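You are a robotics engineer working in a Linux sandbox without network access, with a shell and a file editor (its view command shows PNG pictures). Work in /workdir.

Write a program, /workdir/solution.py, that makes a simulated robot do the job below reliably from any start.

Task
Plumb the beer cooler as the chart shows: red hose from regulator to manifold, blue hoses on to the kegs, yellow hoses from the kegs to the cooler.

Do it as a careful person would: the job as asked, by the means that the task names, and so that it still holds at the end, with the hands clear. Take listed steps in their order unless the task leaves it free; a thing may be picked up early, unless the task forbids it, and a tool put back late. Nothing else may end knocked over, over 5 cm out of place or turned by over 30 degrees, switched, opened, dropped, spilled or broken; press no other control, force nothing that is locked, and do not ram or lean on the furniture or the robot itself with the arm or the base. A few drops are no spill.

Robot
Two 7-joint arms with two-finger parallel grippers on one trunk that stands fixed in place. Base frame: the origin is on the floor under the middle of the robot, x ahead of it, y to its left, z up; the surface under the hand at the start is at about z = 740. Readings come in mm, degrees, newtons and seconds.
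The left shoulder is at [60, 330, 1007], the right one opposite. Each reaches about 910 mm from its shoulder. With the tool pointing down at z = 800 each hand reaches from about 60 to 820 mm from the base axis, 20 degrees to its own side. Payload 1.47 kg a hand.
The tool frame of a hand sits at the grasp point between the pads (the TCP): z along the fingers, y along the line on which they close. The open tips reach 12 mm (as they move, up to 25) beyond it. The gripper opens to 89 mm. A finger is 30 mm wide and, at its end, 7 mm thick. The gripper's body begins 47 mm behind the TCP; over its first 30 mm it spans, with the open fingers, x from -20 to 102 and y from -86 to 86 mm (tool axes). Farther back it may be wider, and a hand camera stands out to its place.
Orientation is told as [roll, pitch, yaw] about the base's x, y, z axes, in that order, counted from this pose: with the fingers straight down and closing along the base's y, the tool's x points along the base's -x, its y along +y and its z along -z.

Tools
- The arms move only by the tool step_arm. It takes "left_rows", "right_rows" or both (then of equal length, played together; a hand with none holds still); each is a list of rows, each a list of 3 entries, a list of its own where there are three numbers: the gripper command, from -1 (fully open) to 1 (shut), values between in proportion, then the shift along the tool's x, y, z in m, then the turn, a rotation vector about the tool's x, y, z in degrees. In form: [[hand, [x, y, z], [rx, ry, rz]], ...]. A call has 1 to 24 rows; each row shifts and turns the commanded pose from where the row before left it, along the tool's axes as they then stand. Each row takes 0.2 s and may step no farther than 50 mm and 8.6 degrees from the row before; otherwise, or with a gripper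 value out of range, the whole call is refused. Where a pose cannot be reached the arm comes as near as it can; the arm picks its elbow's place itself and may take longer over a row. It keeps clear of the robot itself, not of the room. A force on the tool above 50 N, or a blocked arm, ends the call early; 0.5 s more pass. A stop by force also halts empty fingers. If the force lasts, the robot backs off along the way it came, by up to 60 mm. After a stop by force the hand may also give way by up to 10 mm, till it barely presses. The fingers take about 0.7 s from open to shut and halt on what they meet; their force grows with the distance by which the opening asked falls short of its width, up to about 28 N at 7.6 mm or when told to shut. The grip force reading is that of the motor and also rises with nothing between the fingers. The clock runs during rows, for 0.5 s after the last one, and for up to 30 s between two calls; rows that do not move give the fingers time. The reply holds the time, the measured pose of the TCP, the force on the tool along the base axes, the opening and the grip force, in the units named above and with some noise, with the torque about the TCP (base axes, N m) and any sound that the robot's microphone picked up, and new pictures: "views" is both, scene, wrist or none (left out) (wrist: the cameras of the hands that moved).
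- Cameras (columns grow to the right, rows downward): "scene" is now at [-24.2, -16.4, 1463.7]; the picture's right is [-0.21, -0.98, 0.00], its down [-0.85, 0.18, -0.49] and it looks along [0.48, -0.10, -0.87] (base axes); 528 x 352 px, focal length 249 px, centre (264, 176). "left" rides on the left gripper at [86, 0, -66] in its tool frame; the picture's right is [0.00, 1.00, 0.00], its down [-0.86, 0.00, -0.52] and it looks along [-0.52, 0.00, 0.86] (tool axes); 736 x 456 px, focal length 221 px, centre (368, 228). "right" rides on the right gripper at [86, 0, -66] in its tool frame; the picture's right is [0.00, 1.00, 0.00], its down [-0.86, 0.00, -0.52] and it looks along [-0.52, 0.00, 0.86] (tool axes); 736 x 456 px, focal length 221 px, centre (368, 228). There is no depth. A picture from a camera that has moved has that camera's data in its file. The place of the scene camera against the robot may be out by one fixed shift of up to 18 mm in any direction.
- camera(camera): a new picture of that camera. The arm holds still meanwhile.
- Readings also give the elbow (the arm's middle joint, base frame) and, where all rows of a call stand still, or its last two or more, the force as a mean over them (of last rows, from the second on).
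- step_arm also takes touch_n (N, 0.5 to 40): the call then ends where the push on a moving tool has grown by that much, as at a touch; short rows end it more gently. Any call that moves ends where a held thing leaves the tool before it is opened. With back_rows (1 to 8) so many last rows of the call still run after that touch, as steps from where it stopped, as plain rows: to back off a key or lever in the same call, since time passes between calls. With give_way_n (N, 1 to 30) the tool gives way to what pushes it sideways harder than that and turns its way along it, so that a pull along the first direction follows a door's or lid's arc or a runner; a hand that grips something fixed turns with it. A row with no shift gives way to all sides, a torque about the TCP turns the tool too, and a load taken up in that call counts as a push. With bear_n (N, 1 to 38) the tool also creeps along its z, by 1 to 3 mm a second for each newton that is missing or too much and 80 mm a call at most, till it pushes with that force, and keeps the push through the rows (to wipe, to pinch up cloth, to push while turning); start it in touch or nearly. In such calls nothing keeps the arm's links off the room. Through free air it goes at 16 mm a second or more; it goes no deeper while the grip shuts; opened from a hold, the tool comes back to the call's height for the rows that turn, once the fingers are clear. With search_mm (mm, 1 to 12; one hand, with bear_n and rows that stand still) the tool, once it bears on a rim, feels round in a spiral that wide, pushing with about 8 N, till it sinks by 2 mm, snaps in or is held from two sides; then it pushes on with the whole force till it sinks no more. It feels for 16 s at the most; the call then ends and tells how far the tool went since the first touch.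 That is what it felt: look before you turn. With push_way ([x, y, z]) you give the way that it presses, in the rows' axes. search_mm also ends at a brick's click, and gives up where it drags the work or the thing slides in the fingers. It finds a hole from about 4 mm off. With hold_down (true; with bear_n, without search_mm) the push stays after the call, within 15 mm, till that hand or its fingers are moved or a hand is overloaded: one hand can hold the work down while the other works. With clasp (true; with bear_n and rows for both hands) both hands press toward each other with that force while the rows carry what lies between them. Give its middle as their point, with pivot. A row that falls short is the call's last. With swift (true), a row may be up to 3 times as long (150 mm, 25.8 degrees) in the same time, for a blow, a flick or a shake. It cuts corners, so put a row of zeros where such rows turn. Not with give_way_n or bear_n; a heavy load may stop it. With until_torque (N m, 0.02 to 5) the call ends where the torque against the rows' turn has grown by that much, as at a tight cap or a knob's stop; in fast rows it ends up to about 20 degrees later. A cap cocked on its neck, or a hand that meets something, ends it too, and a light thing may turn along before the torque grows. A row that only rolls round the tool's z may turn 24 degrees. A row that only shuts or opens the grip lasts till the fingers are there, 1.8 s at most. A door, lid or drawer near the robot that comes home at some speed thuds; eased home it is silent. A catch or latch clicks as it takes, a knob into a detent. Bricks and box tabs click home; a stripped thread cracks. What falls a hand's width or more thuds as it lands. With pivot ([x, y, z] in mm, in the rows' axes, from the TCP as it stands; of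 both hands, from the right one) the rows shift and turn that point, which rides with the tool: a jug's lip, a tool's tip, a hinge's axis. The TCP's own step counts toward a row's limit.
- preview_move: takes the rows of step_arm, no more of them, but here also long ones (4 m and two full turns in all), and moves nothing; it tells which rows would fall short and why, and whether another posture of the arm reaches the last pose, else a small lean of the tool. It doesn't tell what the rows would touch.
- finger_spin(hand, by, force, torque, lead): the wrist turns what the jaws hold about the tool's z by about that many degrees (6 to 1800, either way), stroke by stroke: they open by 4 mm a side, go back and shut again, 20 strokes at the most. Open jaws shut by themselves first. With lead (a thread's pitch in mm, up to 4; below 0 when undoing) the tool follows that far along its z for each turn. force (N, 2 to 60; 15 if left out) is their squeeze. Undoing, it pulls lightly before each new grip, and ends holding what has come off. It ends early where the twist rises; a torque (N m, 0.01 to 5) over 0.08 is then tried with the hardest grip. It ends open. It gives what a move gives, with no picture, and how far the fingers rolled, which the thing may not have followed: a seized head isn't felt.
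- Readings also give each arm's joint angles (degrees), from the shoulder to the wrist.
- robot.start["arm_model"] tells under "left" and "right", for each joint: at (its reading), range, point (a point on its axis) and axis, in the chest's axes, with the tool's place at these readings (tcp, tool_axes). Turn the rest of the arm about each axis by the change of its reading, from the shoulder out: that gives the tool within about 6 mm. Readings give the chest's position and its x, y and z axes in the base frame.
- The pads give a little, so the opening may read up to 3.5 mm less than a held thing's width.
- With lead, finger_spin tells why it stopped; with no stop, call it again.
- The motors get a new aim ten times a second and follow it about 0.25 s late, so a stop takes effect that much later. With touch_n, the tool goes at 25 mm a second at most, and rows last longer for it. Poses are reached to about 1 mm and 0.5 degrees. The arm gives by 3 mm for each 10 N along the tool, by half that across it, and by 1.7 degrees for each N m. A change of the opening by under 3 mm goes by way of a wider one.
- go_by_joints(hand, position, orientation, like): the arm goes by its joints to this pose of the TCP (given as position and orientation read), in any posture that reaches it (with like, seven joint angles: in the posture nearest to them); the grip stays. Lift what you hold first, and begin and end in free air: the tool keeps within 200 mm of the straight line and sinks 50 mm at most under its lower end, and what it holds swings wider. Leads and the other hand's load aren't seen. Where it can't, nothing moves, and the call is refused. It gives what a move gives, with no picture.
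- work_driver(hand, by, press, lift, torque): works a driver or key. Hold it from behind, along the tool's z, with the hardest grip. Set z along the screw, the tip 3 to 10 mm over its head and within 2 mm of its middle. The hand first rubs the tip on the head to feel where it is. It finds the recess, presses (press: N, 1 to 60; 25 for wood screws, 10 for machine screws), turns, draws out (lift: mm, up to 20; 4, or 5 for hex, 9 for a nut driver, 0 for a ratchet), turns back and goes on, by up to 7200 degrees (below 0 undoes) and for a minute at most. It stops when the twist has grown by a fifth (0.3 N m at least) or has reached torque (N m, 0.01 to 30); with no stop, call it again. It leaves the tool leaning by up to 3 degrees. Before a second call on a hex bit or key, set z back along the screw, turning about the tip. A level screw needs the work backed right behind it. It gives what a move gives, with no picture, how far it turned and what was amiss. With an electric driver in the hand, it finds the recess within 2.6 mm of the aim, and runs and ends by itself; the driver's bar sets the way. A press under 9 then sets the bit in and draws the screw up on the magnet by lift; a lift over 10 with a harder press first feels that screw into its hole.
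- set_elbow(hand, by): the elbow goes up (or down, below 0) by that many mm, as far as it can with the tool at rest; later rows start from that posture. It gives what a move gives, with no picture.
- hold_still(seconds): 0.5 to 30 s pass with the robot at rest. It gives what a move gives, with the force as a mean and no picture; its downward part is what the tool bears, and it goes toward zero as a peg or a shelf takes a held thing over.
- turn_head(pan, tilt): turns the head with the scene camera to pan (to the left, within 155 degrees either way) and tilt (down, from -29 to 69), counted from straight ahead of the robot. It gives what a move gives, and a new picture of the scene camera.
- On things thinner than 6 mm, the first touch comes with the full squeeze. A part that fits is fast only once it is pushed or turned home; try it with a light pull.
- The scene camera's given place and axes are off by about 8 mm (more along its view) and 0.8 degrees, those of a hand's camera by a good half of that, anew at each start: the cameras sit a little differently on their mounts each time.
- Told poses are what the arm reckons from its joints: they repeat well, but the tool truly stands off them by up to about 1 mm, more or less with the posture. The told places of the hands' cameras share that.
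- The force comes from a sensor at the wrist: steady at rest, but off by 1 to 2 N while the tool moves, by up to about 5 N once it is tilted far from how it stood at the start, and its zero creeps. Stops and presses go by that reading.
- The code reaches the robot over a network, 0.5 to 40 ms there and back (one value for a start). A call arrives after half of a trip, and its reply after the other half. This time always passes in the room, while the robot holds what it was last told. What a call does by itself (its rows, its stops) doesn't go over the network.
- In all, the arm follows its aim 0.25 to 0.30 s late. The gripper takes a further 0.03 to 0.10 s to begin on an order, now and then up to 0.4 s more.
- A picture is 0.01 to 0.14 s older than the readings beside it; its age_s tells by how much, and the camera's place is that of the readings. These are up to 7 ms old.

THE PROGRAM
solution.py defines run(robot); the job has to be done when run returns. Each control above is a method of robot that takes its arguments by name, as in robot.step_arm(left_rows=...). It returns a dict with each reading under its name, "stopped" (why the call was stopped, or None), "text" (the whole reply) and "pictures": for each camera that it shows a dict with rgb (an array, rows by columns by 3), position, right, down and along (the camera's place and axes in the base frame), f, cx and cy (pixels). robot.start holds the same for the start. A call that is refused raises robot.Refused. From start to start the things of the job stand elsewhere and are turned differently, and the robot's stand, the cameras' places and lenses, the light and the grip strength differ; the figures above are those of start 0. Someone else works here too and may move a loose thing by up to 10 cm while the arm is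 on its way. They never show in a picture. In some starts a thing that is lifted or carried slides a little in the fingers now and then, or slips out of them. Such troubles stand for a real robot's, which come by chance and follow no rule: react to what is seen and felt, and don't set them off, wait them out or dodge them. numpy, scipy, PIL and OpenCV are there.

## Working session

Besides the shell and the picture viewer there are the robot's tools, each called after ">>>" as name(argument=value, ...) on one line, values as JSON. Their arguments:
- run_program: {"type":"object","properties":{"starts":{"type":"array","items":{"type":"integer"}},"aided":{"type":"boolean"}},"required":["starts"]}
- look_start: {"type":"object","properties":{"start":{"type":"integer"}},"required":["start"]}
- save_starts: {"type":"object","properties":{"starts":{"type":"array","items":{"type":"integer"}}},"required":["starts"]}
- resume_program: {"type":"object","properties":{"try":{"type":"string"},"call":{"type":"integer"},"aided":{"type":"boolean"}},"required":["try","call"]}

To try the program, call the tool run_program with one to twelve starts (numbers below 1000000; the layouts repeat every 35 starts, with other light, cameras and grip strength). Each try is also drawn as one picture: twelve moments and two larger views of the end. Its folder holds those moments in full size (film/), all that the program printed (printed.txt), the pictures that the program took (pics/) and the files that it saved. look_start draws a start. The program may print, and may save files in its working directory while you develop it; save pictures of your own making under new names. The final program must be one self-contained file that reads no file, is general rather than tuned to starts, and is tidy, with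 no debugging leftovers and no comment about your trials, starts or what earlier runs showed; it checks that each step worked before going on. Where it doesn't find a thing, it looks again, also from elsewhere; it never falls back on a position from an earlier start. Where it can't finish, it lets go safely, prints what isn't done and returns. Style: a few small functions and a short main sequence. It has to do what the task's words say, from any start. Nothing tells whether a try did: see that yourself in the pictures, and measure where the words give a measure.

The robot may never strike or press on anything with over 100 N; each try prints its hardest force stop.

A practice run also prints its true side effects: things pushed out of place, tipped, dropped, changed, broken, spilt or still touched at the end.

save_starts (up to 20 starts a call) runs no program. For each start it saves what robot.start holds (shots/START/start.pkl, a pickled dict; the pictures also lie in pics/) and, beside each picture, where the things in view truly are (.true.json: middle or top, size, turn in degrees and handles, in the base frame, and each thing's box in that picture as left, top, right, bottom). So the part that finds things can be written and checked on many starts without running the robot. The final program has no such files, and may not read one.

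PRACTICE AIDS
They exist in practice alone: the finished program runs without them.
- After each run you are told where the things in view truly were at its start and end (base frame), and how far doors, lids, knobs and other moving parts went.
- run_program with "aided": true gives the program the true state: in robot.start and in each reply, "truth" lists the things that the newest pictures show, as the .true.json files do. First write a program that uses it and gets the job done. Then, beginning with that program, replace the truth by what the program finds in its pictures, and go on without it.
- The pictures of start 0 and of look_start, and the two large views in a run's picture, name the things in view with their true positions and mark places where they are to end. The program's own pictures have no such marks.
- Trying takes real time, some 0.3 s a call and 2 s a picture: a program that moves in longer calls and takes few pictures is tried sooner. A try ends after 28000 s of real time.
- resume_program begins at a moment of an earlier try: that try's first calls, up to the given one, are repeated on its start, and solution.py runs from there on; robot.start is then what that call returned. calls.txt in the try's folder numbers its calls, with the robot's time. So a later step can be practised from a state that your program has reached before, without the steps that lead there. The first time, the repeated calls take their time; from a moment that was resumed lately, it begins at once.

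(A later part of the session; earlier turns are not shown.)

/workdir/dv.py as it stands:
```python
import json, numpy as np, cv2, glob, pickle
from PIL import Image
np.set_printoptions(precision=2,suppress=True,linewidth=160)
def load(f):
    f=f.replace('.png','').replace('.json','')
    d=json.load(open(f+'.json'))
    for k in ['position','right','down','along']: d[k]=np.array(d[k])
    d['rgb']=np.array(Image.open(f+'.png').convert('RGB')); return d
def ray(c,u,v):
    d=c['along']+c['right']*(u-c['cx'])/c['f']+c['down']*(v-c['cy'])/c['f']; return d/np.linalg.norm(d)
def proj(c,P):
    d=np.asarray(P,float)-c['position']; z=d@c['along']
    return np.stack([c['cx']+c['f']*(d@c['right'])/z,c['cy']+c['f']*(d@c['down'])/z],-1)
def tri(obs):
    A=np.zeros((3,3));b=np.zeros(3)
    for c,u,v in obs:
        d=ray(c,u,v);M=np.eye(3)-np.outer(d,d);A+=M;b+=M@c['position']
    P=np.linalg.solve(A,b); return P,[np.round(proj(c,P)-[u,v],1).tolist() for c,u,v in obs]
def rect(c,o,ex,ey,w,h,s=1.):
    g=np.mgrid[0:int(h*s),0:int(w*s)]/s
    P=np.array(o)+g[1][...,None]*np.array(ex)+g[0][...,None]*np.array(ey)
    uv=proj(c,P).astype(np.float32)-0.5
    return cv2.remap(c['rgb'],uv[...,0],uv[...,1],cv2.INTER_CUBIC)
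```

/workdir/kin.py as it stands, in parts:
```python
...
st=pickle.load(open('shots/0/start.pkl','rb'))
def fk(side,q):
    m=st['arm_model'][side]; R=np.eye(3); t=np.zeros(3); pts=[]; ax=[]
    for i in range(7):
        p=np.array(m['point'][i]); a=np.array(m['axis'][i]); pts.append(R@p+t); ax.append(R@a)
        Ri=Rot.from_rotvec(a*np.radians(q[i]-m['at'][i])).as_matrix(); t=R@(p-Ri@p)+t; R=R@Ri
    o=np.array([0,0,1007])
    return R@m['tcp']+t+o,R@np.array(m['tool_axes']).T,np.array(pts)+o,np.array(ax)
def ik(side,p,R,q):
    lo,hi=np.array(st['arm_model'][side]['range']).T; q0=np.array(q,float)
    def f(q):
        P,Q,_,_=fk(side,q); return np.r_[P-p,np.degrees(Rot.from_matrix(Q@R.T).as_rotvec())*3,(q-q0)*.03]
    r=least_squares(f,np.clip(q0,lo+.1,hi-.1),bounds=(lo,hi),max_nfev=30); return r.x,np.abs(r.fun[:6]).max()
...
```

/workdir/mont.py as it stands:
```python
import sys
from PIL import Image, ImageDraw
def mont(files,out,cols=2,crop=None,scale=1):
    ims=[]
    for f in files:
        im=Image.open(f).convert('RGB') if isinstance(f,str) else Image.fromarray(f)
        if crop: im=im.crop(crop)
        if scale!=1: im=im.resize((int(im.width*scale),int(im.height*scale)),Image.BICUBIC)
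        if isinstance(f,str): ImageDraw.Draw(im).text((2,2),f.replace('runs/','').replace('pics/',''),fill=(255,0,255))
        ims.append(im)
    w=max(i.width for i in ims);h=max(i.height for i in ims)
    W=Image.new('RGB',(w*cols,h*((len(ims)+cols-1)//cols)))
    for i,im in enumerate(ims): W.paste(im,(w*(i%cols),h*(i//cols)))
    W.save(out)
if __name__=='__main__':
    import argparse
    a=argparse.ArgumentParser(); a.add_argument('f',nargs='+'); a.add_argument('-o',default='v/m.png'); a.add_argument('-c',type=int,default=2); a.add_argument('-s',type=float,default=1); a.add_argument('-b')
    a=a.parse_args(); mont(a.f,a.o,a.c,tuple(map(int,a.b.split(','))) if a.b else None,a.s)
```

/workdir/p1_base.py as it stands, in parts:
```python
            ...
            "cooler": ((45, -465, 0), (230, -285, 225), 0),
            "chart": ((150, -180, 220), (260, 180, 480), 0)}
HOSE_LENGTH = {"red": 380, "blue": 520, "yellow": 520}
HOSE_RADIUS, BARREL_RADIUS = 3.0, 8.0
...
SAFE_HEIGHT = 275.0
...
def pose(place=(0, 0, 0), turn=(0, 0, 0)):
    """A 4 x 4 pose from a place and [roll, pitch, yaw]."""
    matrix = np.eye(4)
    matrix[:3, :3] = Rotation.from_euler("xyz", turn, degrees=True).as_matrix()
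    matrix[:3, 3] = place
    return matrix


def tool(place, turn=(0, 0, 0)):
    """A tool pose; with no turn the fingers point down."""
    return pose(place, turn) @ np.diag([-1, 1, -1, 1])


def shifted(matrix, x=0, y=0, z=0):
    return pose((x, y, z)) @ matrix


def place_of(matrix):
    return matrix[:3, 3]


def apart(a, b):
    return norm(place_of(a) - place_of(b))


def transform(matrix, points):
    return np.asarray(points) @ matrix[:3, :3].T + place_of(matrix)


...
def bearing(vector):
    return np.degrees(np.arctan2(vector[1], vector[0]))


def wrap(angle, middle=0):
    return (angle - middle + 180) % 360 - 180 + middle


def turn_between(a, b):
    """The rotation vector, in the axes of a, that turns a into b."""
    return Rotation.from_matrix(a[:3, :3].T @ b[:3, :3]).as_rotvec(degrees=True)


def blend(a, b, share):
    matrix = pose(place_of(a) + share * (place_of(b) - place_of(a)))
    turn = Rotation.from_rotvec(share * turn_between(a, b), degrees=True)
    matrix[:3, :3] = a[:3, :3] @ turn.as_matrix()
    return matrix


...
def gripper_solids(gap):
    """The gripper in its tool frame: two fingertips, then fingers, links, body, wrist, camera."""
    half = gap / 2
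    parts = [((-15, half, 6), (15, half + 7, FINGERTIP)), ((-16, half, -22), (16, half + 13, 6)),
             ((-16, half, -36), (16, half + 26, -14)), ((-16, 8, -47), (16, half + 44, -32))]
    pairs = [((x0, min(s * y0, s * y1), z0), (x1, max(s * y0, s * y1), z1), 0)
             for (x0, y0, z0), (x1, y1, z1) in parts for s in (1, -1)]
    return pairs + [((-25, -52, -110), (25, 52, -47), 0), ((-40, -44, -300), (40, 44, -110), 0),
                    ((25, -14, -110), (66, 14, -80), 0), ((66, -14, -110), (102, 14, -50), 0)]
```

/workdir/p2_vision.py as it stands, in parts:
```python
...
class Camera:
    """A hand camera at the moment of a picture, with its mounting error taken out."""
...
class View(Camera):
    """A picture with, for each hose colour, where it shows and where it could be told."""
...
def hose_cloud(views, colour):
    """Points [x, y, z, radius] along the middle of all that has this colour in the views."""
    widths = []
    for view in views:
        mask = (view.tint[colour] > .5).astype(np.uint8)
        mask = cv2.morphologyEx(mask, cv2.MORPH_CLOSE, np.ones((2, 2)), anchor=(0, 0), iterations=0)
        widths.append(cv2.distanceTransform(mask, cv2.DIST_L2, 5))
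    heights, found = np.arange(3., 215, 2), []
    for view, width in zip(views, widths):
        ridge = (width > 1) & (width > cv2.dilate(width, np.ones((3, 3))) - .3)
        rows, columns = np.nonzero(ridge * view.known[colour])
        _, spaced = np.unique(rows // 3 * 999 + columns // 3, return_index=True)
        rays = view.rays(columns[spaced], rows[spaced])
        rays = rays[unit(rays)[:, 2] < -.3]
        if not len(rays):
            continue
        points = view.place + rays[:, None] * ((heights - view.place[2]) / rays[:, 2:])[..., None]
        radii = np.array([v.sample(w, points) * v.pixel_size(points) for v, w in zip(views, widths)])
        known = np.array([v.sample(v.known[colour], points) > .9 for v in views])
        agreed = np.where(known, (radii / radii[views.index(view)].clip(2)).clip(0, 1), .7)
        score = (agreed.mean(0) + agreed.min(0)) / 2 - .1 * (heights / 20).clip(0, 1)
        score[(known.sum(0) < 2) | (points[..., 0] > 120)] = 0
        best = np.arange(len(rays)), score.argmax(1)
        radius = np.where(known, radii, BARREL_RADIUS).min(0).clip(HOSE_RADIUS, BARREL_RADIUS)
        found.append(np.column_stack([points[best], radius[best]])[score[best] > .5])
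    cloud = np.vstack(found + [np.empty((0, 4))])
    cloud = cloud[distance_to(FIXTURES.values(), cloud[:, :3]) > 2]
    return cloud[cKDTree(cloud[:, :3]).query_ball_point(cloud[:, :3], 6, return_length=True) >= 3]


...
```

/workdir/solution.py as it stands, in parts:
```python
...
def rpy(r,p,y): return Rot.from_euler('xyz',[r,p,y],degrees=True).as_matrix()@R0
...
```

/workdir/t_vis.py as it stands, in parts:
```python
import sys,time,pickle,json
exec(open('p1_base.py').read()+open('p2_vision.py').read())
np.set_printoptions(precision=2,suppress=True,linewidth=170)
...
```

```bash
cd /workdir && ls runs/007_start0 runs/007_start0/film runs/004_start0 runs/004_start0/pics | head -80; cat runs/007_start0/log.txt | head -80
```

```text
runs/004_start0:
calls.txt
film
film.png
log.pkl
pics
printed.txt
solution.py

runs/004_start0/pics:
000_left.json
000_left.png
000_right.json
000_right.png
000_scene.json
000_scene.png
003_left.json
003_left.png
006_left.json
006_left.png
008_left.json
008_left.png
010_left.json
010_left.png
013_left.json
013_left.png
015_left.json
015_left.png
017_left.json
017_left.png
020_left.json
020_left.png
022_left.json
022_left.png
027_right.json
027_right.png
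029_right.json
029_right.png
031_right.json
031_right.png
034_right.json
034_right.png
036_right.json
036_right.png
038_right.json
038_right.png
041_right.json
041_right.png
043_right.json
043_right.png
045_right.json
045_right.png

runs/007_start0:
calls.txt
film
film.png
log.txt
pics
printed.txt
solution.py

runs/007_start0/film:
00_0s.png
01_13s.png
02_19s.png
03_33s.png
04_44s.png
05_51s.png
06_63s.png
07_72s.png
08_86s.png
09_105s.png
10_126s.png
11_136s.png
right go [ 330 -330 1000] -> [ 329.3 -330.3 1000.3] [0.1, 0.0, -0.1] F [-0.2  0.3  0. ] gap 88.9 [37.2, -48.6, -27.6, 145.9, -20.6, 79.9, -158.0] t 1.9
PV 280 every row is in reach
PV 260 every row is in reach
PV 240 every row is in reach
PV 220 right hand would fall short: row 2 (row 2: joint 2, 4 at its end (1 is at the shoulder); short by 23.0 mm and 8.0 degrees; another posture of the arm reaches the last pose)
PV 200 right hand would fall short: row 2 (row 2: joint 2, 4 at its end (1 is at the shoulder); short by 44.0 mm and 15.0 degrees; no clear posture reaches the last pose from here; it does with the tool turned by [0.0, 30.0, 0.0] degrees about the base axes)
right go [ 330 -200 1000] -> [ 330.3 -200.2 1000. ] [-0.1, -0.2, -120.0] F [-0.1  0.  -0.2] gap 88.9 [15.8, -35.4, 8.0, 142.6, 4.8, 72.8, -39.1] t 5.6
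right go [ 330 -200  900] -> [ 329.8 -199.8  899.7] [-0.1, 0.2, 90.0] F [-0.3 -0.1 -0.1] gap 88.9 [-16.2, -38.1, 40.8, 154.6, 27.6, 59.2, 93.0] t 9.9
PV [480, -241, 808] every row is in reach
PV [580, -241, 808] every row is in reach
PV [480, -340, 808] every row is in reach
PV [480, -509, 808] every row is in reach
PV [580, -459, 808] every row is in reach
right go [ 420 -241  850] -> [ 419.9 -240.   848.8] [0.1, 0.2, -0.1] F [-0.1  0.2 -0.1] gap 88.9 [-59.6, -25.5, 73.8, 145.0, 33.9, 48.1, 168.4] t 12.9
right go [ 330 -330 1000] -> [ 330.1 -330.3  999.9] [0.0, 0.1, 90.2] F [0.3 0.3 0.4] gap 88.9 [-26.7, -45.1, 20.3, 146.4, 14.5, 77.4, 74.5] t 16.0
left go [288.3  -5.  828. ] -> [288.2  -5.6 827.6] [-0.1, -0.1, 97.1] F [0.1 0.  0.2] gap 24.7 [82.7, 1.6, -26.8, 140.9, 1.0, 37.7, -27.8] t 19.1
left go [288.3  -5.  766.5] -> [288.2  -5.  766.1] [0.0, 0.0, 96.9] F [ 0.1  0.1 -0.2] gap 24.7 [83.8, 12.3, -26.6, 142.3, 12.1, 27.1, -36.2] t 21.2
hand 1 15.6 28.2 [ 0.1  0.  -0.1]
left go [288.3  -5.  846.5] -> [288.3  -4.5 846. ] [-0.1, 0.0, 97.2] F [-0.1  0.3 -0.3] gap 15.6 [85.0, -1.4, -29.3, 140.3, -1.1, 40.9, -26.2] t 23.1
left go [420.  195.  828.5] -> [420.2 195.1 828.9] [-0.1, 0.1, 179.9] F [ 0.3 -0.2 -0.4] gap 16.0 [60.6, -3.2, -40.2, 145.3, -3.6, 37.2, 23.2] t 25.8
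TEST 0 0 0 0
left go [462.5 195.  808.5] -> [462.3 195.4 808.7] [-0.1, 0.0, 179.9] F [-0.1  0.3 -0.5] gap 16.0 [63.1, 9.9, -44.1, 137.7, 11.7, 35.8, 9.8] t 27.1
STOP stopped in row 4 (left hand): it sank and bears again, or is held from two sides; the commanded pose is now the measured one
RES [482.1 194.2 808.8] [-0.4, -2.1, 179.8] [-1.5 -0.1 -0.3] 30.6 {'the left tool went since the first touch': [10.2, -0.2, 0.4], 'heard': 'snap'}
RES [([488.0, 195.0, 791.0], 88)]
left go [447.1 194.2 808.8] -> [447.6 194.3 808.6] [-0.3, -2.0, 179.8] F [-0.1 -0.1 -0.5] gap 15.6 [62.8, 8.2, -43.2, 138.7, 9.8, 37.7, 11.7] t 32.6
RES pop
TEST 1.5 0 0 0
left go [462.5 196.5 808.5] -> [463.4 196.9 808.6] [0.1, 0.1, 179.9] F [-0.3 -0.3 -0.5] gap 15.6 [61.4, 9.8, -42.7, 137.7, 11.6, 35.5, 9.6] t 33.5
STOP stopped in row 4 (left hand): it sank and bears again, or is held from two sides; the commanded pose is now the measured one
RES [482.  195.  808.1] [1.3, -1.7, 179.4] [-0.6 -0.3 -1.3] 37.1 {'the left tool went since the first touch': [10.4, 0.4, 0.4], 'heard': 'snap'}
RES [([488.0, 195.0, 790.0], 89)]
left go [447.  195.  808.1] -> [446.9 195.9 808.6] [1.3, -1.9, 179.4] F [-0.1  0.1 -0.6] gap 15.6 [60.2, 7.3, -41.3, 139.5, 11.1, 36.9, 9.5] t 39.1
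RES pop
TEST 3 0 0 0
left go [462.5 198.  808.5] -> [462.9 198.7 809.5] [0.0, -0.1, 179.9] F [-0.3 -0.1 -0.4] gap 15.6 [59.8, 9.3, -41.3, 137.7, 10.5, 35.8, 10.1] t 40.0
STOP stopped in row 4 (left hand): it sank and bears again, or is held from two sides; the commanded pose is now the measured one
RES [482.5 195.3 808.3] [2.1, -2.6, 179.1] [-0.1  0.1 -0.7] 44.2 {'the left tool went since the first touch': [14.9, -2.9, 0.3], 'heard': 'snap'}
RES [([488.0, 195.0, 790.0], 89)]
left go [447.5 195.3 808.3] -> [447.5 195.3 808.1] [2.1, -2.5, 179.1] F [ 0.  -0.2 -0.7] gap 15.6 [57.8, 7.7, -39.2, 138.9, 12.5, 37.6, 7.8] t 46.2
RES pop
TEST 0 1.5 0 0
left go [462.5 195.  810. ] -> [462.9 194.4 809.5] [-0.1, -0.1, 179.8] F [-0.1 -0.1 -0.4] gap 15.6 [58.4, 9.2, -39.4, 137.4, 9.9, 35.9, 11.1] t 47.1
STOP stopped in row 4 (left hand): it sank and bears again, or is held from two sides; the commanded pose is now the measured one
RES [482.5 194.5 808.1] [0.1, -2.2, 179.9] [-0.9 -0.1 -0.7] 50.8 {'the left tool went since the first touch': [10.3, -0.1, 0.3], 'heard': 'snap'}
RES [([488.0, 195.0, 790.0], 89)]
left go [447.5 194.5 808.1] -> [448.  194.8 807.9] [0.2, -2.1, 179.9] F [ 0.1  0.2 -0.5] gap 15.6 [57.6, 7.8, -38.4, 138.7, 9.3, 37.6, 11.9] t 52.8
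RES pop
TEST 0 3 0 0
left go [462.5 195.  811.5] -> [462.6 195.7 811.2] [0.1, 0.0, 179.9] F [-0.1  0.3 -0.6] gap 15.6 [57.1, 8.7, -38.3, 137.6, 9.4, 35.9, 11.4] t 53.7
STOP stopped in row 4 (left hand): it sank and bears again, or is held from two sides; the commanded pose is now the measured one
RES [482.9 194.7 808.3] [0.0, -2.7, 179.2] [-0.4 -0.1 -1.9] 57.2 {'the left tool went since the first touch': [13.7, -0.2, -0.8], 'heard': 'snap'}
RES [([488.0, 195.0, 790.0], 89)]
left go [447.9 194.7 808.3] -> [447.6 194.3 808.8] [0.0, -2.7, 179.1] F [ 0.2 -0.1 -0.4] gap 15.6 [56.2, 7.8, -37.0, 138.2, 8.9, 38.5, 11.4] t 59.2
RES pop
TEST 0 -3 0 0
left go [462.5 195.  805.5] -> [462.7 194.9 805.9] [0.1, 0.0, 180.0] F [ 0.5  0.1 -0.3] gap 15.6 [55.6, 9.5, -36.6, 137.7, 10.0, 35.0, 11.1] t 60.0
STOP stopped in row 4 (left hand): it sank and bears again, or is held from two sides; the commanded pose is now the measured one
RES [482.9 194.5 807.8] [-0.1, -1.8, 179.9] [-0.4 -0.1 -1.3] 63.4 {'the left tool went since the first touch': [10.3, 0.0, 0.9], 'heard': 'snap'}
RES [([489.0, 195.0, 790.0], 90)]
left go [447.9 194.5 807.8] -> [448.4 194.4 806.9] [-0.1, -1.7, 180.0] F [ 0.2 -0.1 -0.4] gap 15.6 [55.3, 7.6, -35.9, 138.9, 8.2, 36.9, 12.9] t 65.3
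RES pop
TEST 3 4 0 0
left go [462.5 198.  812.5] -> [462.6 198.4 811.6] [-0.3, 0.2, 179.9] F [-0.2 -0.1 -0.6] gap 15.6 [54.7, 8.1, -36.2, 137.9, 7.6, 35.7, 12.5] t 66.3
STOP stopped in row 4 (left hand): it sank and bears again, or is held from two sides; the commanded pose is now the measured one
RES [483.3 194.5 808.1] [-0.1, -3.0, 179.5] [-1.7  0.2  0. ] 71.6 {'the left tool went since the first touch': [15.4, -3.6, -2.9], 'heard': 'snap'}
RES [([488.0, 195.0, 790.0], 89)]
left go [448.3 194.5 808.1] -> [448.7 195.1 807.3] [-0.1, -3.0, 179.5] F [ 0.1  0.  -0.3] gap 15.6 [53.3, 8.2, -34.3, 137.7, 8.7, 38.7, 11.8] t 73.6
RES pop
TEST 0 0 5 0
left go [461.  195.  805.5] -> [461.1 195.8 805.1] [-0.2, 5.0, -180.0] F [-0.3  0.1 -0.3] gap 15.6 [54.7, 6.6, -35.0, 142.6, 4.1, 27.5, 16.5] t 74.5
STOP stopped in row 4 (left hand): it sank and bears again, or is held from two sides; the commanded pose is now the measured one
RES [483.3 194.8 807.6] [0.4, -1.5, 179.7] [ 0.1 -0.5 -1.4] 79.3 {'the left tool went since the first touch': [12.2, 0.1, 3.1], 'heard': 'snap'}
RES [([488.0, 195.0, 790.0], 90)]
left go [448.3 194.8 807.6] -> [448.3 195.3 806.9] [0.4, -1.2, 179.7] F [-0.2  0.1 -0.3] gap 15.6 [51.8, 6.8, -32.6, 139.7, 7.6, 35.8, 12.9] t 81.3
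RES pop
TEST 0 0 -5 0
left go [464.2 195.  811.3] -> [464.5 195.  810.8] [0.1, -4.8, -180.0] F [-0.1  0.3 -0.5] gap 15.6 [49.7, 11.2, -31.9, 132.8, 11.1, 42.7, 9.5] t 82.2
STOP stopped in row 4 (left hand): it sank and bears again, or is held from two sides; the commanded pose is now the measured one
RES [479.7 194.5 810. ] [-0.1, -6.8, 179.9] [-1.2  0.2 -0.4] 85.5 {'the left tool went since the first touch': [5.4, -0.1, 0.6]}
```

View /workdir/start0/pics/000_scene.png

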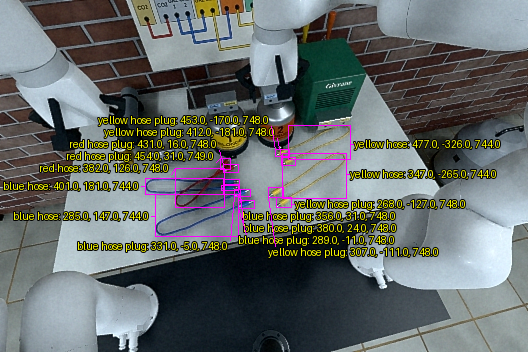

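```bash
cd /workdir && python3 mont.py runs/004_start0/pics/003_left.png runs/004_start0/pics/027_right.png runs/004_start19/pics/003_left.png runs/004_start19/pics/027_right.png -o v/m.png -c 2; ls runs/004_start19/pics | head -30; sed -n 80,200p runs/007_start0/log.txt | grep -v '^left go'
```

```text
000_left.json
000_left.png
000_right.json
000_right.png
000_scene.json
000_scene.png
003_left.json
003_left.png
005_left.json
005_left.png
008_left.json
008_left.png
010_left.json
010_left.png
012_left.json
012_left.png
015_left.json
015_left.png
017_left.json
017_left.png
019_left.json
019_left.png
022_left.json
022_left.png
026_right.json
026_right.png
029_right.json
029_right.png
031_right.json
031_right.png
RES [479.7 194.5 810. ] [-0.1, -6.8, 179.9] [-1.2  0.2 -0.4] 85.5 {'the left tool went since the first touch': [5.4, -0.1, 0.6]}
RES [([483.0, 195.0, 792.0], 85)]
RES None
TEST 0 0 0 4
STOP stopped in row 4 (left hand): it sank and bears again, or is held from two sides; the commanded pose is now the measured one
RES [479.7 192.7 808.6] [-0.9, -2.8, -176.9] [-0.7  0.3 -1.1] 92.4 {'the left tool went since the first touch': [6.5, 0.4, 1.3]}
RES [([485.0, 194.0, 791.0], 88)]
RES None
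TEST 0 0 -12 0
STOP stopped in row 4 (left hand): it sank and bears again, or is held from two sides; the commanded pose is now the measured one
RES [481.1 194.6 812.6] [-0.4, -14.2, -179.9] [-2.7  0.3 -0.3] 105.5 {'the left tool went since the first touch': [5.3, -0.2, -0.8]}
RES [([482.0, 195.0, 795.0], 79)]
RES None
TEST 0 0 12 0
RES [471.3 192.9 798.8] [0.3, 11.1, -177.2] [-16.1   0.6   4.1] 126.3 {'the left tool went since the first touch': [2.4, -1.6, -1.7]}
RES [([479.0, 194.0, 783.0], 106)]
RES NoneTraceback (most recent call last):
  File "/workdir/mont.py", line 18, in <module>
    a=a.parse_args(); mont(a.f,a.o,a.c,tuple(map(int,a.b.split(','))) if a.b else None,a.s)
                      ~~~~^^^^^^^^^^^^^^^^^^^^^^^^^^^^^^^^^^^^^^^^^^^^^^^^^^^^^^^^^^^^^^^^^
  File "/workdir/mont.py", line 6, in mont
    im=Image.open(f).convert('RGB') if isinstance(f,str) else Image.fromarray(f)
       ~~~~~~~~~~^^^
    fp = builtins.open(filename, "rb")
FileNotFoundError: [Errno 2] No such file or directory: 'runs/004_start19/pics/027_right.png'
```

View /workdir/v/m.png

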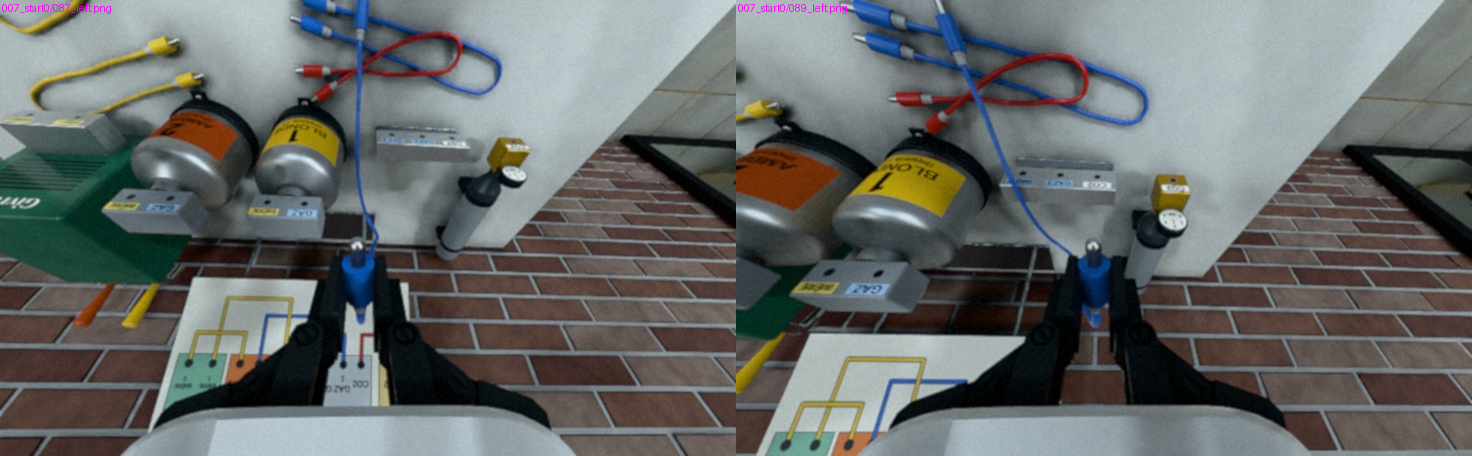

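```bash
cd /workdir && python3 - <<'E'
s=open('p1_base.py').read()
s=s.replace('"chart": ((150, -180, 220), (260, 180, 480), 0)}','"chart": ((235, -240, 195), (260, 130, 480), 0)}')
s=s.replace('HOSE_LENGTH = {"red": 380, "blue": 520, "yellow": 520}','HOSE_LENGTH = {"red": 384, "blue": 528, "yellow": 528}')
s=s.replace('''    return pairs + [((-25, -52, -110), (25, 52, -47), 0), ((-40, -44, -300), (40, 44, -110), 0),
                    ((25, -14, -110), (66, 14, -80), 0), ((66, -14, -110), (102, 14, -50), 0)]''','''    return pairs + [((-25, -52, -250), (25, 52, -47), 0), ((-40, -44, -250), (40, 44, -110), 0),
                    ((25, -14, -250), (66, 14, -80), 0), ((66, -14, -250), (102, 14, -50), 0)]''')
open('p1_base.py','w').write(s)
s=open('p2_vision.py').read()
s=s.replace('''    widths = []
    for view in views:
        mask = (view.tint[colour] > .5).astype(np.uint8)
        mask = cv2.morphologyEx(mask, cv2.MORPH_CLOSE, np.ones((2, 2)), anchor=(0, 0), iterations=0)
        widths.append(cv2.distanceTransform(mask, cv2.DIST_L2, 5))
''','''    widths = [cv2.distanceTransform(np.uint8(view.tint[colour] > .5), cv2.DIST_L2, 5) for view in views]
''')
open('p2_vision.py','w').write(s)
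E
cat > p3_hand.py <<'E'


# ---------------------------------------------------------------- the arms

class Trouble(Exception):
    """A step did not work."""


class Hand:
    """One arm with its gripper and its camera."""

    def __init__(self, robot, side):
        self.robot, self.side, self.sign = robot, side, 1 if side == "left" else -1
        self.frame = self.mount = self.aim = np.eye(4)
        self.opening, self.sounds = 0, ""
        self.read(robot.start)

    def read(self, reply):
        self.pose = self.frame @ tool(reply[self.side + "_position"], reply[self.side + "_orientation"])
        self.gap, self.force = reply[self.side + "_finger_gap"], np.array(reply[self.side + "_wrist_force"])
        self.last_joint, self.stopped = reply[self.side + "_joint angles"][6], reply.get("stopped")
        self.sounds += reply.get("heard") or ""
        astray = apart(self.aim, self.pose) > 2 or norm(turn_between(self.aim, self.pose)) > 1
        self.aim = blend(self.aim, self.pose, 1 if self.stopped or astray else .3)

    def reframe(self, frame, mount):
        self.aim, self.pose = (frame @ inv(self.frame) @ old for old in (self.aim, self.pose))
        self.frame, self.mount = frame, mount

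    def rows(self, poses):
        return [[1 - self.opening / 44.5, (place_of(inv(a) @ b) / 1000).tolist(), turn_between(a, b).tolist()]
                for a, b in itertools.pairwise(poses)]

    def play(self, poses, **options):
        rows, self.aim = self.rows([self.aim] + poses), poses[-1]
        self.read(self.robot.step_arm(**{self.side + "_rows": rows}, **options))

    def move(self, *goals, step=45, **options):
        """Goes through the poses on straight lines, or raises Trouble."""
        poses = []
        for a, b in itertools.pairwise((self.aim,) + goals):
            count = int(max(apart(a, b) / step, norm(turn_between(a, b)) / 8)) + 1
            poses += [blend(a, b, (i + 1) / count) for i in range(count)]
        for first in range(0, len(poses), 24):
            self.play(poses[first:first + 24], **options)
            if self.stopped:
                raise Trouble(self.stopped)

    def grip(self, opening):
        self.opening = opening
        self.play([self.aim])

    def azimuth(self, at):
        return bearing(place_of(at) - transform(self.frame, (60, 330 * self.sign, 0)))

    def wrist(self, at, near):
        """About what the arm's last joint reads at a tool pose."""
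        return wrap(self.sign * (bearing(at[:3, 0]) - self.azimuth(at)), near)

    def way(self, poses, goal, height):
        """Continues the poses up to the height, across and down to the goal, within the wrist's range."""
        up, over = (shifted(end, z=max(0, height - end[2, 3])) for end in (poses[-1], goal))
        wrist = self.last_joint
        for passed in poses:
            wrist = self.wrist(passed, wrist)
        spin = (self.sign * (self.wrist(over, np.clip(wrist / 4, -25, 25)) - wrist)
                + self.azimuth(over) - self.azimuth(up))
        unspun, shares = spun(over, -spin), np.linspace(0, 1, int(abs(spin) / 120) + 2)
        return poses + [spun(blend(up, unspun, share), share * spin) for share in shares] + [goal]

    def travel(self, goal):
        self.move(*self.way([self.aim], goal, SAFE_HEIGHT)[1:])

    def reaches(self, poses):
        return "fall short" not in self.robot.preview_move(**{self.side + "_rows": self.rows(poses)})["text"]

    def picture(self):
        self.play([self.aim], views="wrist")
        return self.pictures[self.side]

    def look(self):
        return View(self.picture(), self.frame, self.mount, self.gap)

    def park(self):
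        """Goes aside, out of the other arm's way, and unwinds."""
        place, turn = [290, 480 * self.sign, 1030], [0, 0, 90 * self.sign]
        if apart(self.pose, self.frame @ tool(place)) > 10:
            self.travel(self.frame @ tool(place, turn))
E
python3 - <<'E'
import sys; sys.path.insert(0,'/workdir')
import os; os.chdir('/workdir')
from kin import *
for side,s in (('left',1),('right',-1)):
    for p,yaw in (([290,480*s,1030],90*s),([290,480*s,1030],180),([300,400*s,1020],0)):
        q,e=ik(side,p,rpy(0,0,yaw),[59,-75,-40,141.5,-40,105,-145+abs(yaw)])
        print(side,p,yaw,q,e,fk(side,q)[2][3])
print(st['arm_model']['left'])
for z in (766,808,946,985,1015,1050):
    for r in range(600,800,10):
        q,e=ik('left',[60+r*.8,330-r*.6,z],rpy(0,0,180),[60,20,-20,70,0,80,30])
        if e>1: break
    print(z,r-10)
for s in range(35):
    d=pickle.load(open(f'shots/{s}/start.pkl','rb')); print(s,d['left_position'],d['left_orientation'],d['left_joint angles'][6],d['right_position'],d['right_orientation'],d['right_joint angles'][6])
E
tail -30 runs/004_start12/solution.py; cat runs/004_start12/calls.txt | head
```

```text
left [290, 480, 1030] 90 [ 54.46 -79.44 -42.68 135.64 -45.94 111.97 -66.29] 0.0033858132019635744 [ -74.37  579.26 1098.63]
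left [290, 480, 1030] 180 [ 54.45 -79.44 -42.68 135.65 -45.94 111.97  23.72] 0.003385158255846221 [ -74.4   579.25 1098.61]
left [300, 400, 1020] 0 [  59.19  -75.06  -40.16  141.52  -40.16  104.93 -145.36] 0.00010701546355880692 [ -50.64  581.56 1121.27]
right [290, -480, 1030] -90 [ 54.46 -79.43 -42.69 135.63 -45.95 111.98 -66.29] 0.003386466384170739 [ -74.3  -579.27 1098.74]
right [290, -480, 1030] 180 [ 54.46 -79.43 -42.67 135.64 -45.94 111.98  23.72] 0.00338600152483414 [ -74.34 -579.26 1098.7 ]
right [300, -400, 1020] 0 [  59.2   -75.05  -40.16  141.51  -40.16  104.93 -145.36] 0.000107138505010677 [ -50.55 -581.56 1121.39]
{'at': [80.12, -49.1, -43.92, 125.5, -31.89, 93.57, -134.33], 'range': [[-175.0, 175.0], [-116.0, 118.0], [-175.0, 175.0], [-3.0, 181.0], [-175.0, 175.0], [-95.0, 178.0], [-175.0, 175.0]], 'point': [[60.0, 330.0, 0.0], [60.0, 330.0, 0.0], [22.0, 548.2, 191.8], [62.1, 530.0, 220.4], [327.2, 317.0, 307.8], [327.2, 317.0, 307.8], [380.7, 262.8, 210.9]], 'axis': [[0.0, 0.0, -1.0], [0.9852, 0.1716, 0.0], [0.1297, -0.7446, -0.6548], [0.6317, 0.571, -0.5243], [-0.6975, 0.7138, -0.0631], [0.715, 0.6991, 0.0035], [-0.003, -0.002, 1.0]], 'slides': [False, False, False, False, False, False, False], 'tcp': [381.1, 263.1, 61.1], 'tool_axes': [[-1.0, -0.0005, -0.003], [-0.0005, 1.0, 0.002], [0.003, 0.002, -1.0]]}
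766 720
808 720
946 700
985 680
1015 670
1050 650
0 [381.1, 263.2, 1068.2] [0.1, -0.2, 0.0] -134.3 [444.0, -130.1, 1036.0] [0.0, 0.0, -0.1] -149.1
1 [420.2, 195.5, 1079.4] [-0.2, 0.0, 0.2] -136.7 [384.0, -78.1, 1109.9] [0.0, 0.0, 0.0] -141.6
2 [338.6, 198.1, 1117.7] [-0.1, -0.1, 0.0] -137.4 [375.8, -110.1, 1102.3] [0.0, 0.0, 0.0] -139.9
3 [397.5, 237.4, 1042.1] [0.0, -0.1, 0.1] -134.7 [377.9, -102.3, 1092.5] [0.0, 0.0, 0.0] -141.7
4 [440.5, 141.6, 1038.2] [0.0, 0.0, 0.0] -151.5 [437.4, -151.5, 1023.4] [0.0, 0.0, 0.0] -141.2
5 [396.5, 238.3, 1047.8] [0.0, 0.0, 0.0] -138.4 [447.1, -118.5, 1046.3] [0.0, 0.0, 0.0] -150.0
6 [422.2, 189.5, 1059.6] [0.0, 0.0, 0.0] -154.5 [372.1, -123.2, 1090.9] [0.0, -0.1, -0.1] -138.8
7 [394.7, 242.2, 1066.6] [0.1, 0.0, 0.1] -138.4 [384.8, -73.3, 1090.8] [0.0, -0.1, 0.0] -141.7
8 [354.7, 166.4, 1101.4] [0.0, 0.0, 0.0] -138.9 [382.6, -82.8, 1080.6] [0.0, 0.0, 0.0] -141.3
9 [382.5, 81.5, 1095.4] [0.1, 0.0, 0.0] -142.4 [386.5, -253.9, 1089.5] [0.1, 0.0, 0.2] -139.3
10 [402.7, 228.4, 1053.0] [0.1, -0.1, 0.0] -135.2 [449.6, -109.9, 1047.2] [0.0, 0.0, 0.0] -150.4
11 [441.1, 139.6, 1037.0] [0.0, 0.0, 0.0] -145.9 [381.3, -261.7, 1083.6] [0.0, -0.1, 0.0] -139.1
12 [430.4, 485.2, 1084.8] [0.0, 0.0, 0.0] 150.1 [461.8, 33.3, 1010.6] [0.0, 0.0, 0.0] -136.6
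13 [415.6, 202.6, 1041.4] [-0.1, -0.1, 0.0] -139.5 [380.4, -94.5, 1060.5] [-0.1, -0.1, 0.0] -141.6
14 [444.2, 335.4, 1052.9] [-0.1, -0.1, 0.0] 161.7 [455.2, -82.3, 1038.1] [0.0, 0.0, 0.1] -148.2
15 [407.2, 221.4, 1042.3] [0.0, -0.1, 0.1] -135.4 [375.1, -112.0, 1111.1] [0.1, 0.1, 0.1] -140.2
16 [421.3, 191.5, 1041.8] [0.0, 0.0, 0.0] -154.5 [431.7, -244.0, 1051.2] [-0.1, 0.1, 0.0] -134.1
17 [421.1, 191.8, 1014.1] [0.0, 0.0, 0.0] -154.6 [425.0, -182.6, 1024.5] [0.0, 0.2, 0.2] -139.6
18 [389.1, 329.5, 1083.3] [0.0, 0.0, 0.0] -141.0 [455.1, -84.9, 1038.5] [0.0, -0.1, 0.0] -148.4
19 [454.7, 86.8, 1014.2] [0.0, 0.0, 0.0] -148.5 [384.3, -258.6, 1068.1] [0.0, 0.0, -0.1] -139.4
20 [400.8, 232.0, 1070.1] [0.0, 0.0, 0.0] -157.2 [435.2, -158.6, 1057.7] [0.0, -0.1, -0.1] -139.6
21 [391.5, 247.0, 1104.8] [0.1, -0.1, 0.1] -134.5 [383.0, -80.8, 1083.6] [0.0, 0.0, 0.1] -141.2
22 [346.3, 307.2, 1117.2] [-0.1, 0.0, 0.1] -149.8 [386.5, -69.3, 1078.3] [0.0, -0.1, -0.1] -141.5
23 [417.0, 200.9, 1044.1] [0.0, 0.0, 0.0] -155.0 [361.2, -151.7, 1112.5] [0.0, 0.0, -0.1] -139.2
24 [398.0, 236.7, 1107.8] [0.1, -0.1, 0.0] -135.2 [446.0, -121.9, 1024.0] [0.1, 0.1, -0.1] -150.2
25 [418.0, 197.9, 1087.8] [0.0, 0.0, -0.1] -155.3 [479.0, -235.4, 1011.0] [0.0, 0.0, 0.0] -145.5
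26 [471.8, 377.6, 1072.6] [0.0, 0.0, 0.0] 163.3 [442.3, -135.8, 1063.7] [0.0, 0.0, 0.0] -147.8
27 [427.5, 293.6, 1008.4] [0.0, 0.0, 0.0] -156.8 [447.1, -119.0, 1009.6] [0.0, 0.0, 0.0] -150.6
28 [456.9, 277.4, 1012.3] [0.0, 0.0, 0.1] -154.8 [386.3, -66.0, 1108.2] [0.0, 0.0, 0.0] -141.3
29 [413.1, 209.8, 1094.4] [0.0, 0.0, 0.0] -140.0 [384.4, -75.3, 1086.3] [0.0, 0.0, 0.0] -141.0
30 [403.2, 228.6, 1034.5] [-0.1, -0.1, 0.2] -142.9 [450.7, -104.3, 1042.7] [0.0, 0.0, 0.0] -150.1
31 [349.5, 176.2, 1103.2] [0.0, 0.0, 0.0] -138.8 [365.3, -139.1, 1104.7] [0.0, 0.0, 0.0] -139.9
32 [452.0, 397.0, 1078.9] [0.0, -0.1, 0.1] 153.3 [454.7, -85.5, 1026.6] [0.0, 0.0, 0.0] -148.5
33 [373.6, 116.2, 1075.7] [0.0, 0.0, 0.0] -138.5 [422.2, -190.7, 1031.6] [0.0, 0.0, 0.0] -139.0
34 [432.9, 163.3, 1015.1] [0.0, -0.1, -0.1] -153.0 [405.2, -223.2, 1070.9] [0.0, -0.1, 0.1] -139.2
            out.append([s.grip,(Rc.T@d/1000).tolist(),np.degrees(rv/n).tolist()]); Rc=Rc@dR
        s.cp,s.cR=p,R
        return out
    def play(s,rows,**k):
        for i in range(0,len(rows),24):
            r=s.robot.step_arm(**{s.side+'_rows':rows[i:i+24]},**k); s.take(r)
            if r['stopped']: print('STOP',r['stopped']); s.sync(); break
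        return r
    def go(s,p,R=None,mm=45,deg=8,**k):
        R=s.cR if R is None else R
        r=s.play(s.rows(p,R,mm,deg),**k)
        print(s.side,'go',np.round(p,1),'->',s.p,r[s.side+'_orientation'],'F',s.force,'gap',s.gap,r[s.side+'_joint angles'],'t',r['time'])
        return r
    def hand(s,g,n=1):
        s.grip=g; r=s.play([[g,[0,0,0],[0,0,0]]]*n); print('hand',g,s.gap,r[s.side+'_finger_force'],s.force); return r
    def look(s):
        return s.robot.camera(camera=s.side)
def run(robot):
    L=Arm(robot,'left'); R=Arm(robot,'right')
    log=[]
    R.go([300,-400,1020],rpy(0,0,0))
    for A,s in ((L,1),(R,-1)):
        A.grip=1.
        for p,o in [([330,100,1020],(0,0,0)),([380,260,900],(0,-15,0)),([390,80,930],(0,-25,0)),([380,200,900],(0,-15,40)),([380,200,900],(0,-15,-40)),([380,60,980],(0,-20,-35)),([380,160,900],(25,-25,0)),([380,160,900],(-25,-40,0)),([400,160,980],(0,10,0))]:
            A.go([p[0],s*p[1],p[2]],rpy(s*o[0],o[1],s*o[2])); r=A.look()
            log.append({k:v for k,v in r.items()}|{'side':A.side})
        if s==1:
            r=robot.preview_move(left_rows=[[1,[0,0,0.2],[0,0,0]],[1,[0,0,0],[0,0,90]],[1,[0,0,0],[0,0,30]],[1,[0,0,0],[0,0,30]],[1,[0,0,0],[0,0,30]]]); print(r)
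        A.go([300,s*400,1020],rpy(0,0,0))
    pickle.dump(log,open('log.pkl','wb'))
1 3.6 s step_arm
2 6.8 s step_arm
3 6.8 s camera
4 9.2 s step_arm
5 9.2 s camera
6 11.1 s step_arm
7 11.2 s camera
8 11.9 s step_arm
9 11.9 s camera
10 14.7 s step_arm
```

```bash
cd /workdir && python3 - <<'E'
import pickle
exec(open('p1_base.py').read()+open('p2_vision.py').read())
np.set_printoptions(precision=2,suppress=True,linewidth=170)
for s in range(0,35,3):
    d=pickle.load(open(f'shots/{s}/start.pkl','rb'))
    o=[]
    for side in ('left','right'):
        T=tool(d[side+'_position'],d[side+'_orientation']); c=Camera(d['pictures'][side])
        o+=[place_of(inv(T)@c.tool),turn_between(T,c.tool),d['pictures'][side]['f']]
    print(s,*o,d['chest position'],d['arm_model']['left']['point'][0])
print(d.keys())
E
```

```text
0 [ 0.09 -0.34  0.23] [-0.06  0.02  0.02] 220.8 [ 0.07 -0.24 -0.4 ] [-0.    0.06 -0.01] 220.8 [-0.1, -0.0, 1007.2] [60.0, 330.0, 0.0]
3 [0.35 0.6  0.62] [-0.02  0.05  0.05] 220.8 [-0.12  0.25 -0.29] [-0.02  0.07 -0.02] 220.8 [0.0, 0.1, 1007.1] [60.0, 330.0, 0.0]
6 [ 0.67 -0.02  0.36] [ 0.03 -0.03 -0.01] 220.8 [ 0.4   0.22 -0.73] [ 0.07  0.01 -0.03] 220.8 [0.2, 0.0, 1007.0] [60.0, 330.0, 0.0]
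9 [0.47 0.32 0.49] [0.05 0.06 0.02] 220.8 [0.5  0.28 0.  ] [-0.02 -0.   -0.02] 220.8 [-0.1, -0.1, 1007.1] [60.0, 330.0, 0.0]
12 [1.16 0.34 0.97] [ 0.02  0.05 -0.04] 220.8 [0.09 0.26 0.  ] [0.03 0.07 0.01] 220.8 [0.0, 0.0, 1007.0] [60.0, 330.0, 0.0]
15 [ 0.98 -0.06  0.23] [-0.02 -0.01 -0.03] 220.8 [-0.16  0.49 -0.02] [ 0.03  0.02 -0.04] 220.8 [-0.1, -0.0, 1007.1] [60.0, 330.0, 0.0]
18 [-0.01 -0.48  0.06] [-0.09 -0.09 -0.01] 220.8 [-0.01 -0.16 -0.75] [-0.08  0.    0.04] 220.8 [-0.1, 0.1, 1007.1] [60.0, 330.0, 0.0]
21 [0.53 0.3  0.16] [ 0.04 -0.06 -0.05] 220.8 [-0.05  0.31 -0.86] [ 0.01 -0.04 -0.04] 220.8 [0.1, -0.1, 1007.1] [60.0, 330.0, 0.0]
24 [-0.06  0.88  0.2 ] [ 0.07 -0.03 -0.09] 220.8 [-0.38  0.09 -0.75] [ 0.07  0.   -0.07] 220.8 [-0.0, -0.0, 1007.1] [60.0, 330.0, 0.0]
27 [-0.62  0.05  0.97] [ 0.04 -0.02  0.01] 220.8 [-0.31 -0.44 -0.21] [ 0.   -0.01 -0.04] 220.8 [0.1, -0.1, 1007.0] [60.0, 330.0, 0.0]
30 [0.07 0.45 0.43] [ 0.01 -0.01 -0.05] 220.8 [-0.46  0.26 -0.47] [ 0.01 -0.05 -0.11] 220.8 [0.1, 0.0, 1007.2] [60.0, 330.0, 0.0]
33 [0.32 0.63 0.45] [ 0.02  0.1  -0.04] 220.8 [ 0.36  0.34 -0.02] [ 0.02  0.05 -0.04] 220.8 [0.1, -0.0, 1006.9] [60.0, 330.0, 0.0]
dict_keys(['stopped', 'text', 'time', 'left_position', 'left_orientation', 'left_wrist_force', 'left_torque', 'left_finger_gap', 'left_finger_force', 'left_joint angles', 'left_elbow', 'right_position', 'right_orientation', 'right_wrist_force', 'right_torque', 'right_finger_gap', 'right_finger_force', 'right_joint angles', 'right_elbow', 'chest position', 'chest axes', 'pictures', 'arm_model'])
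```

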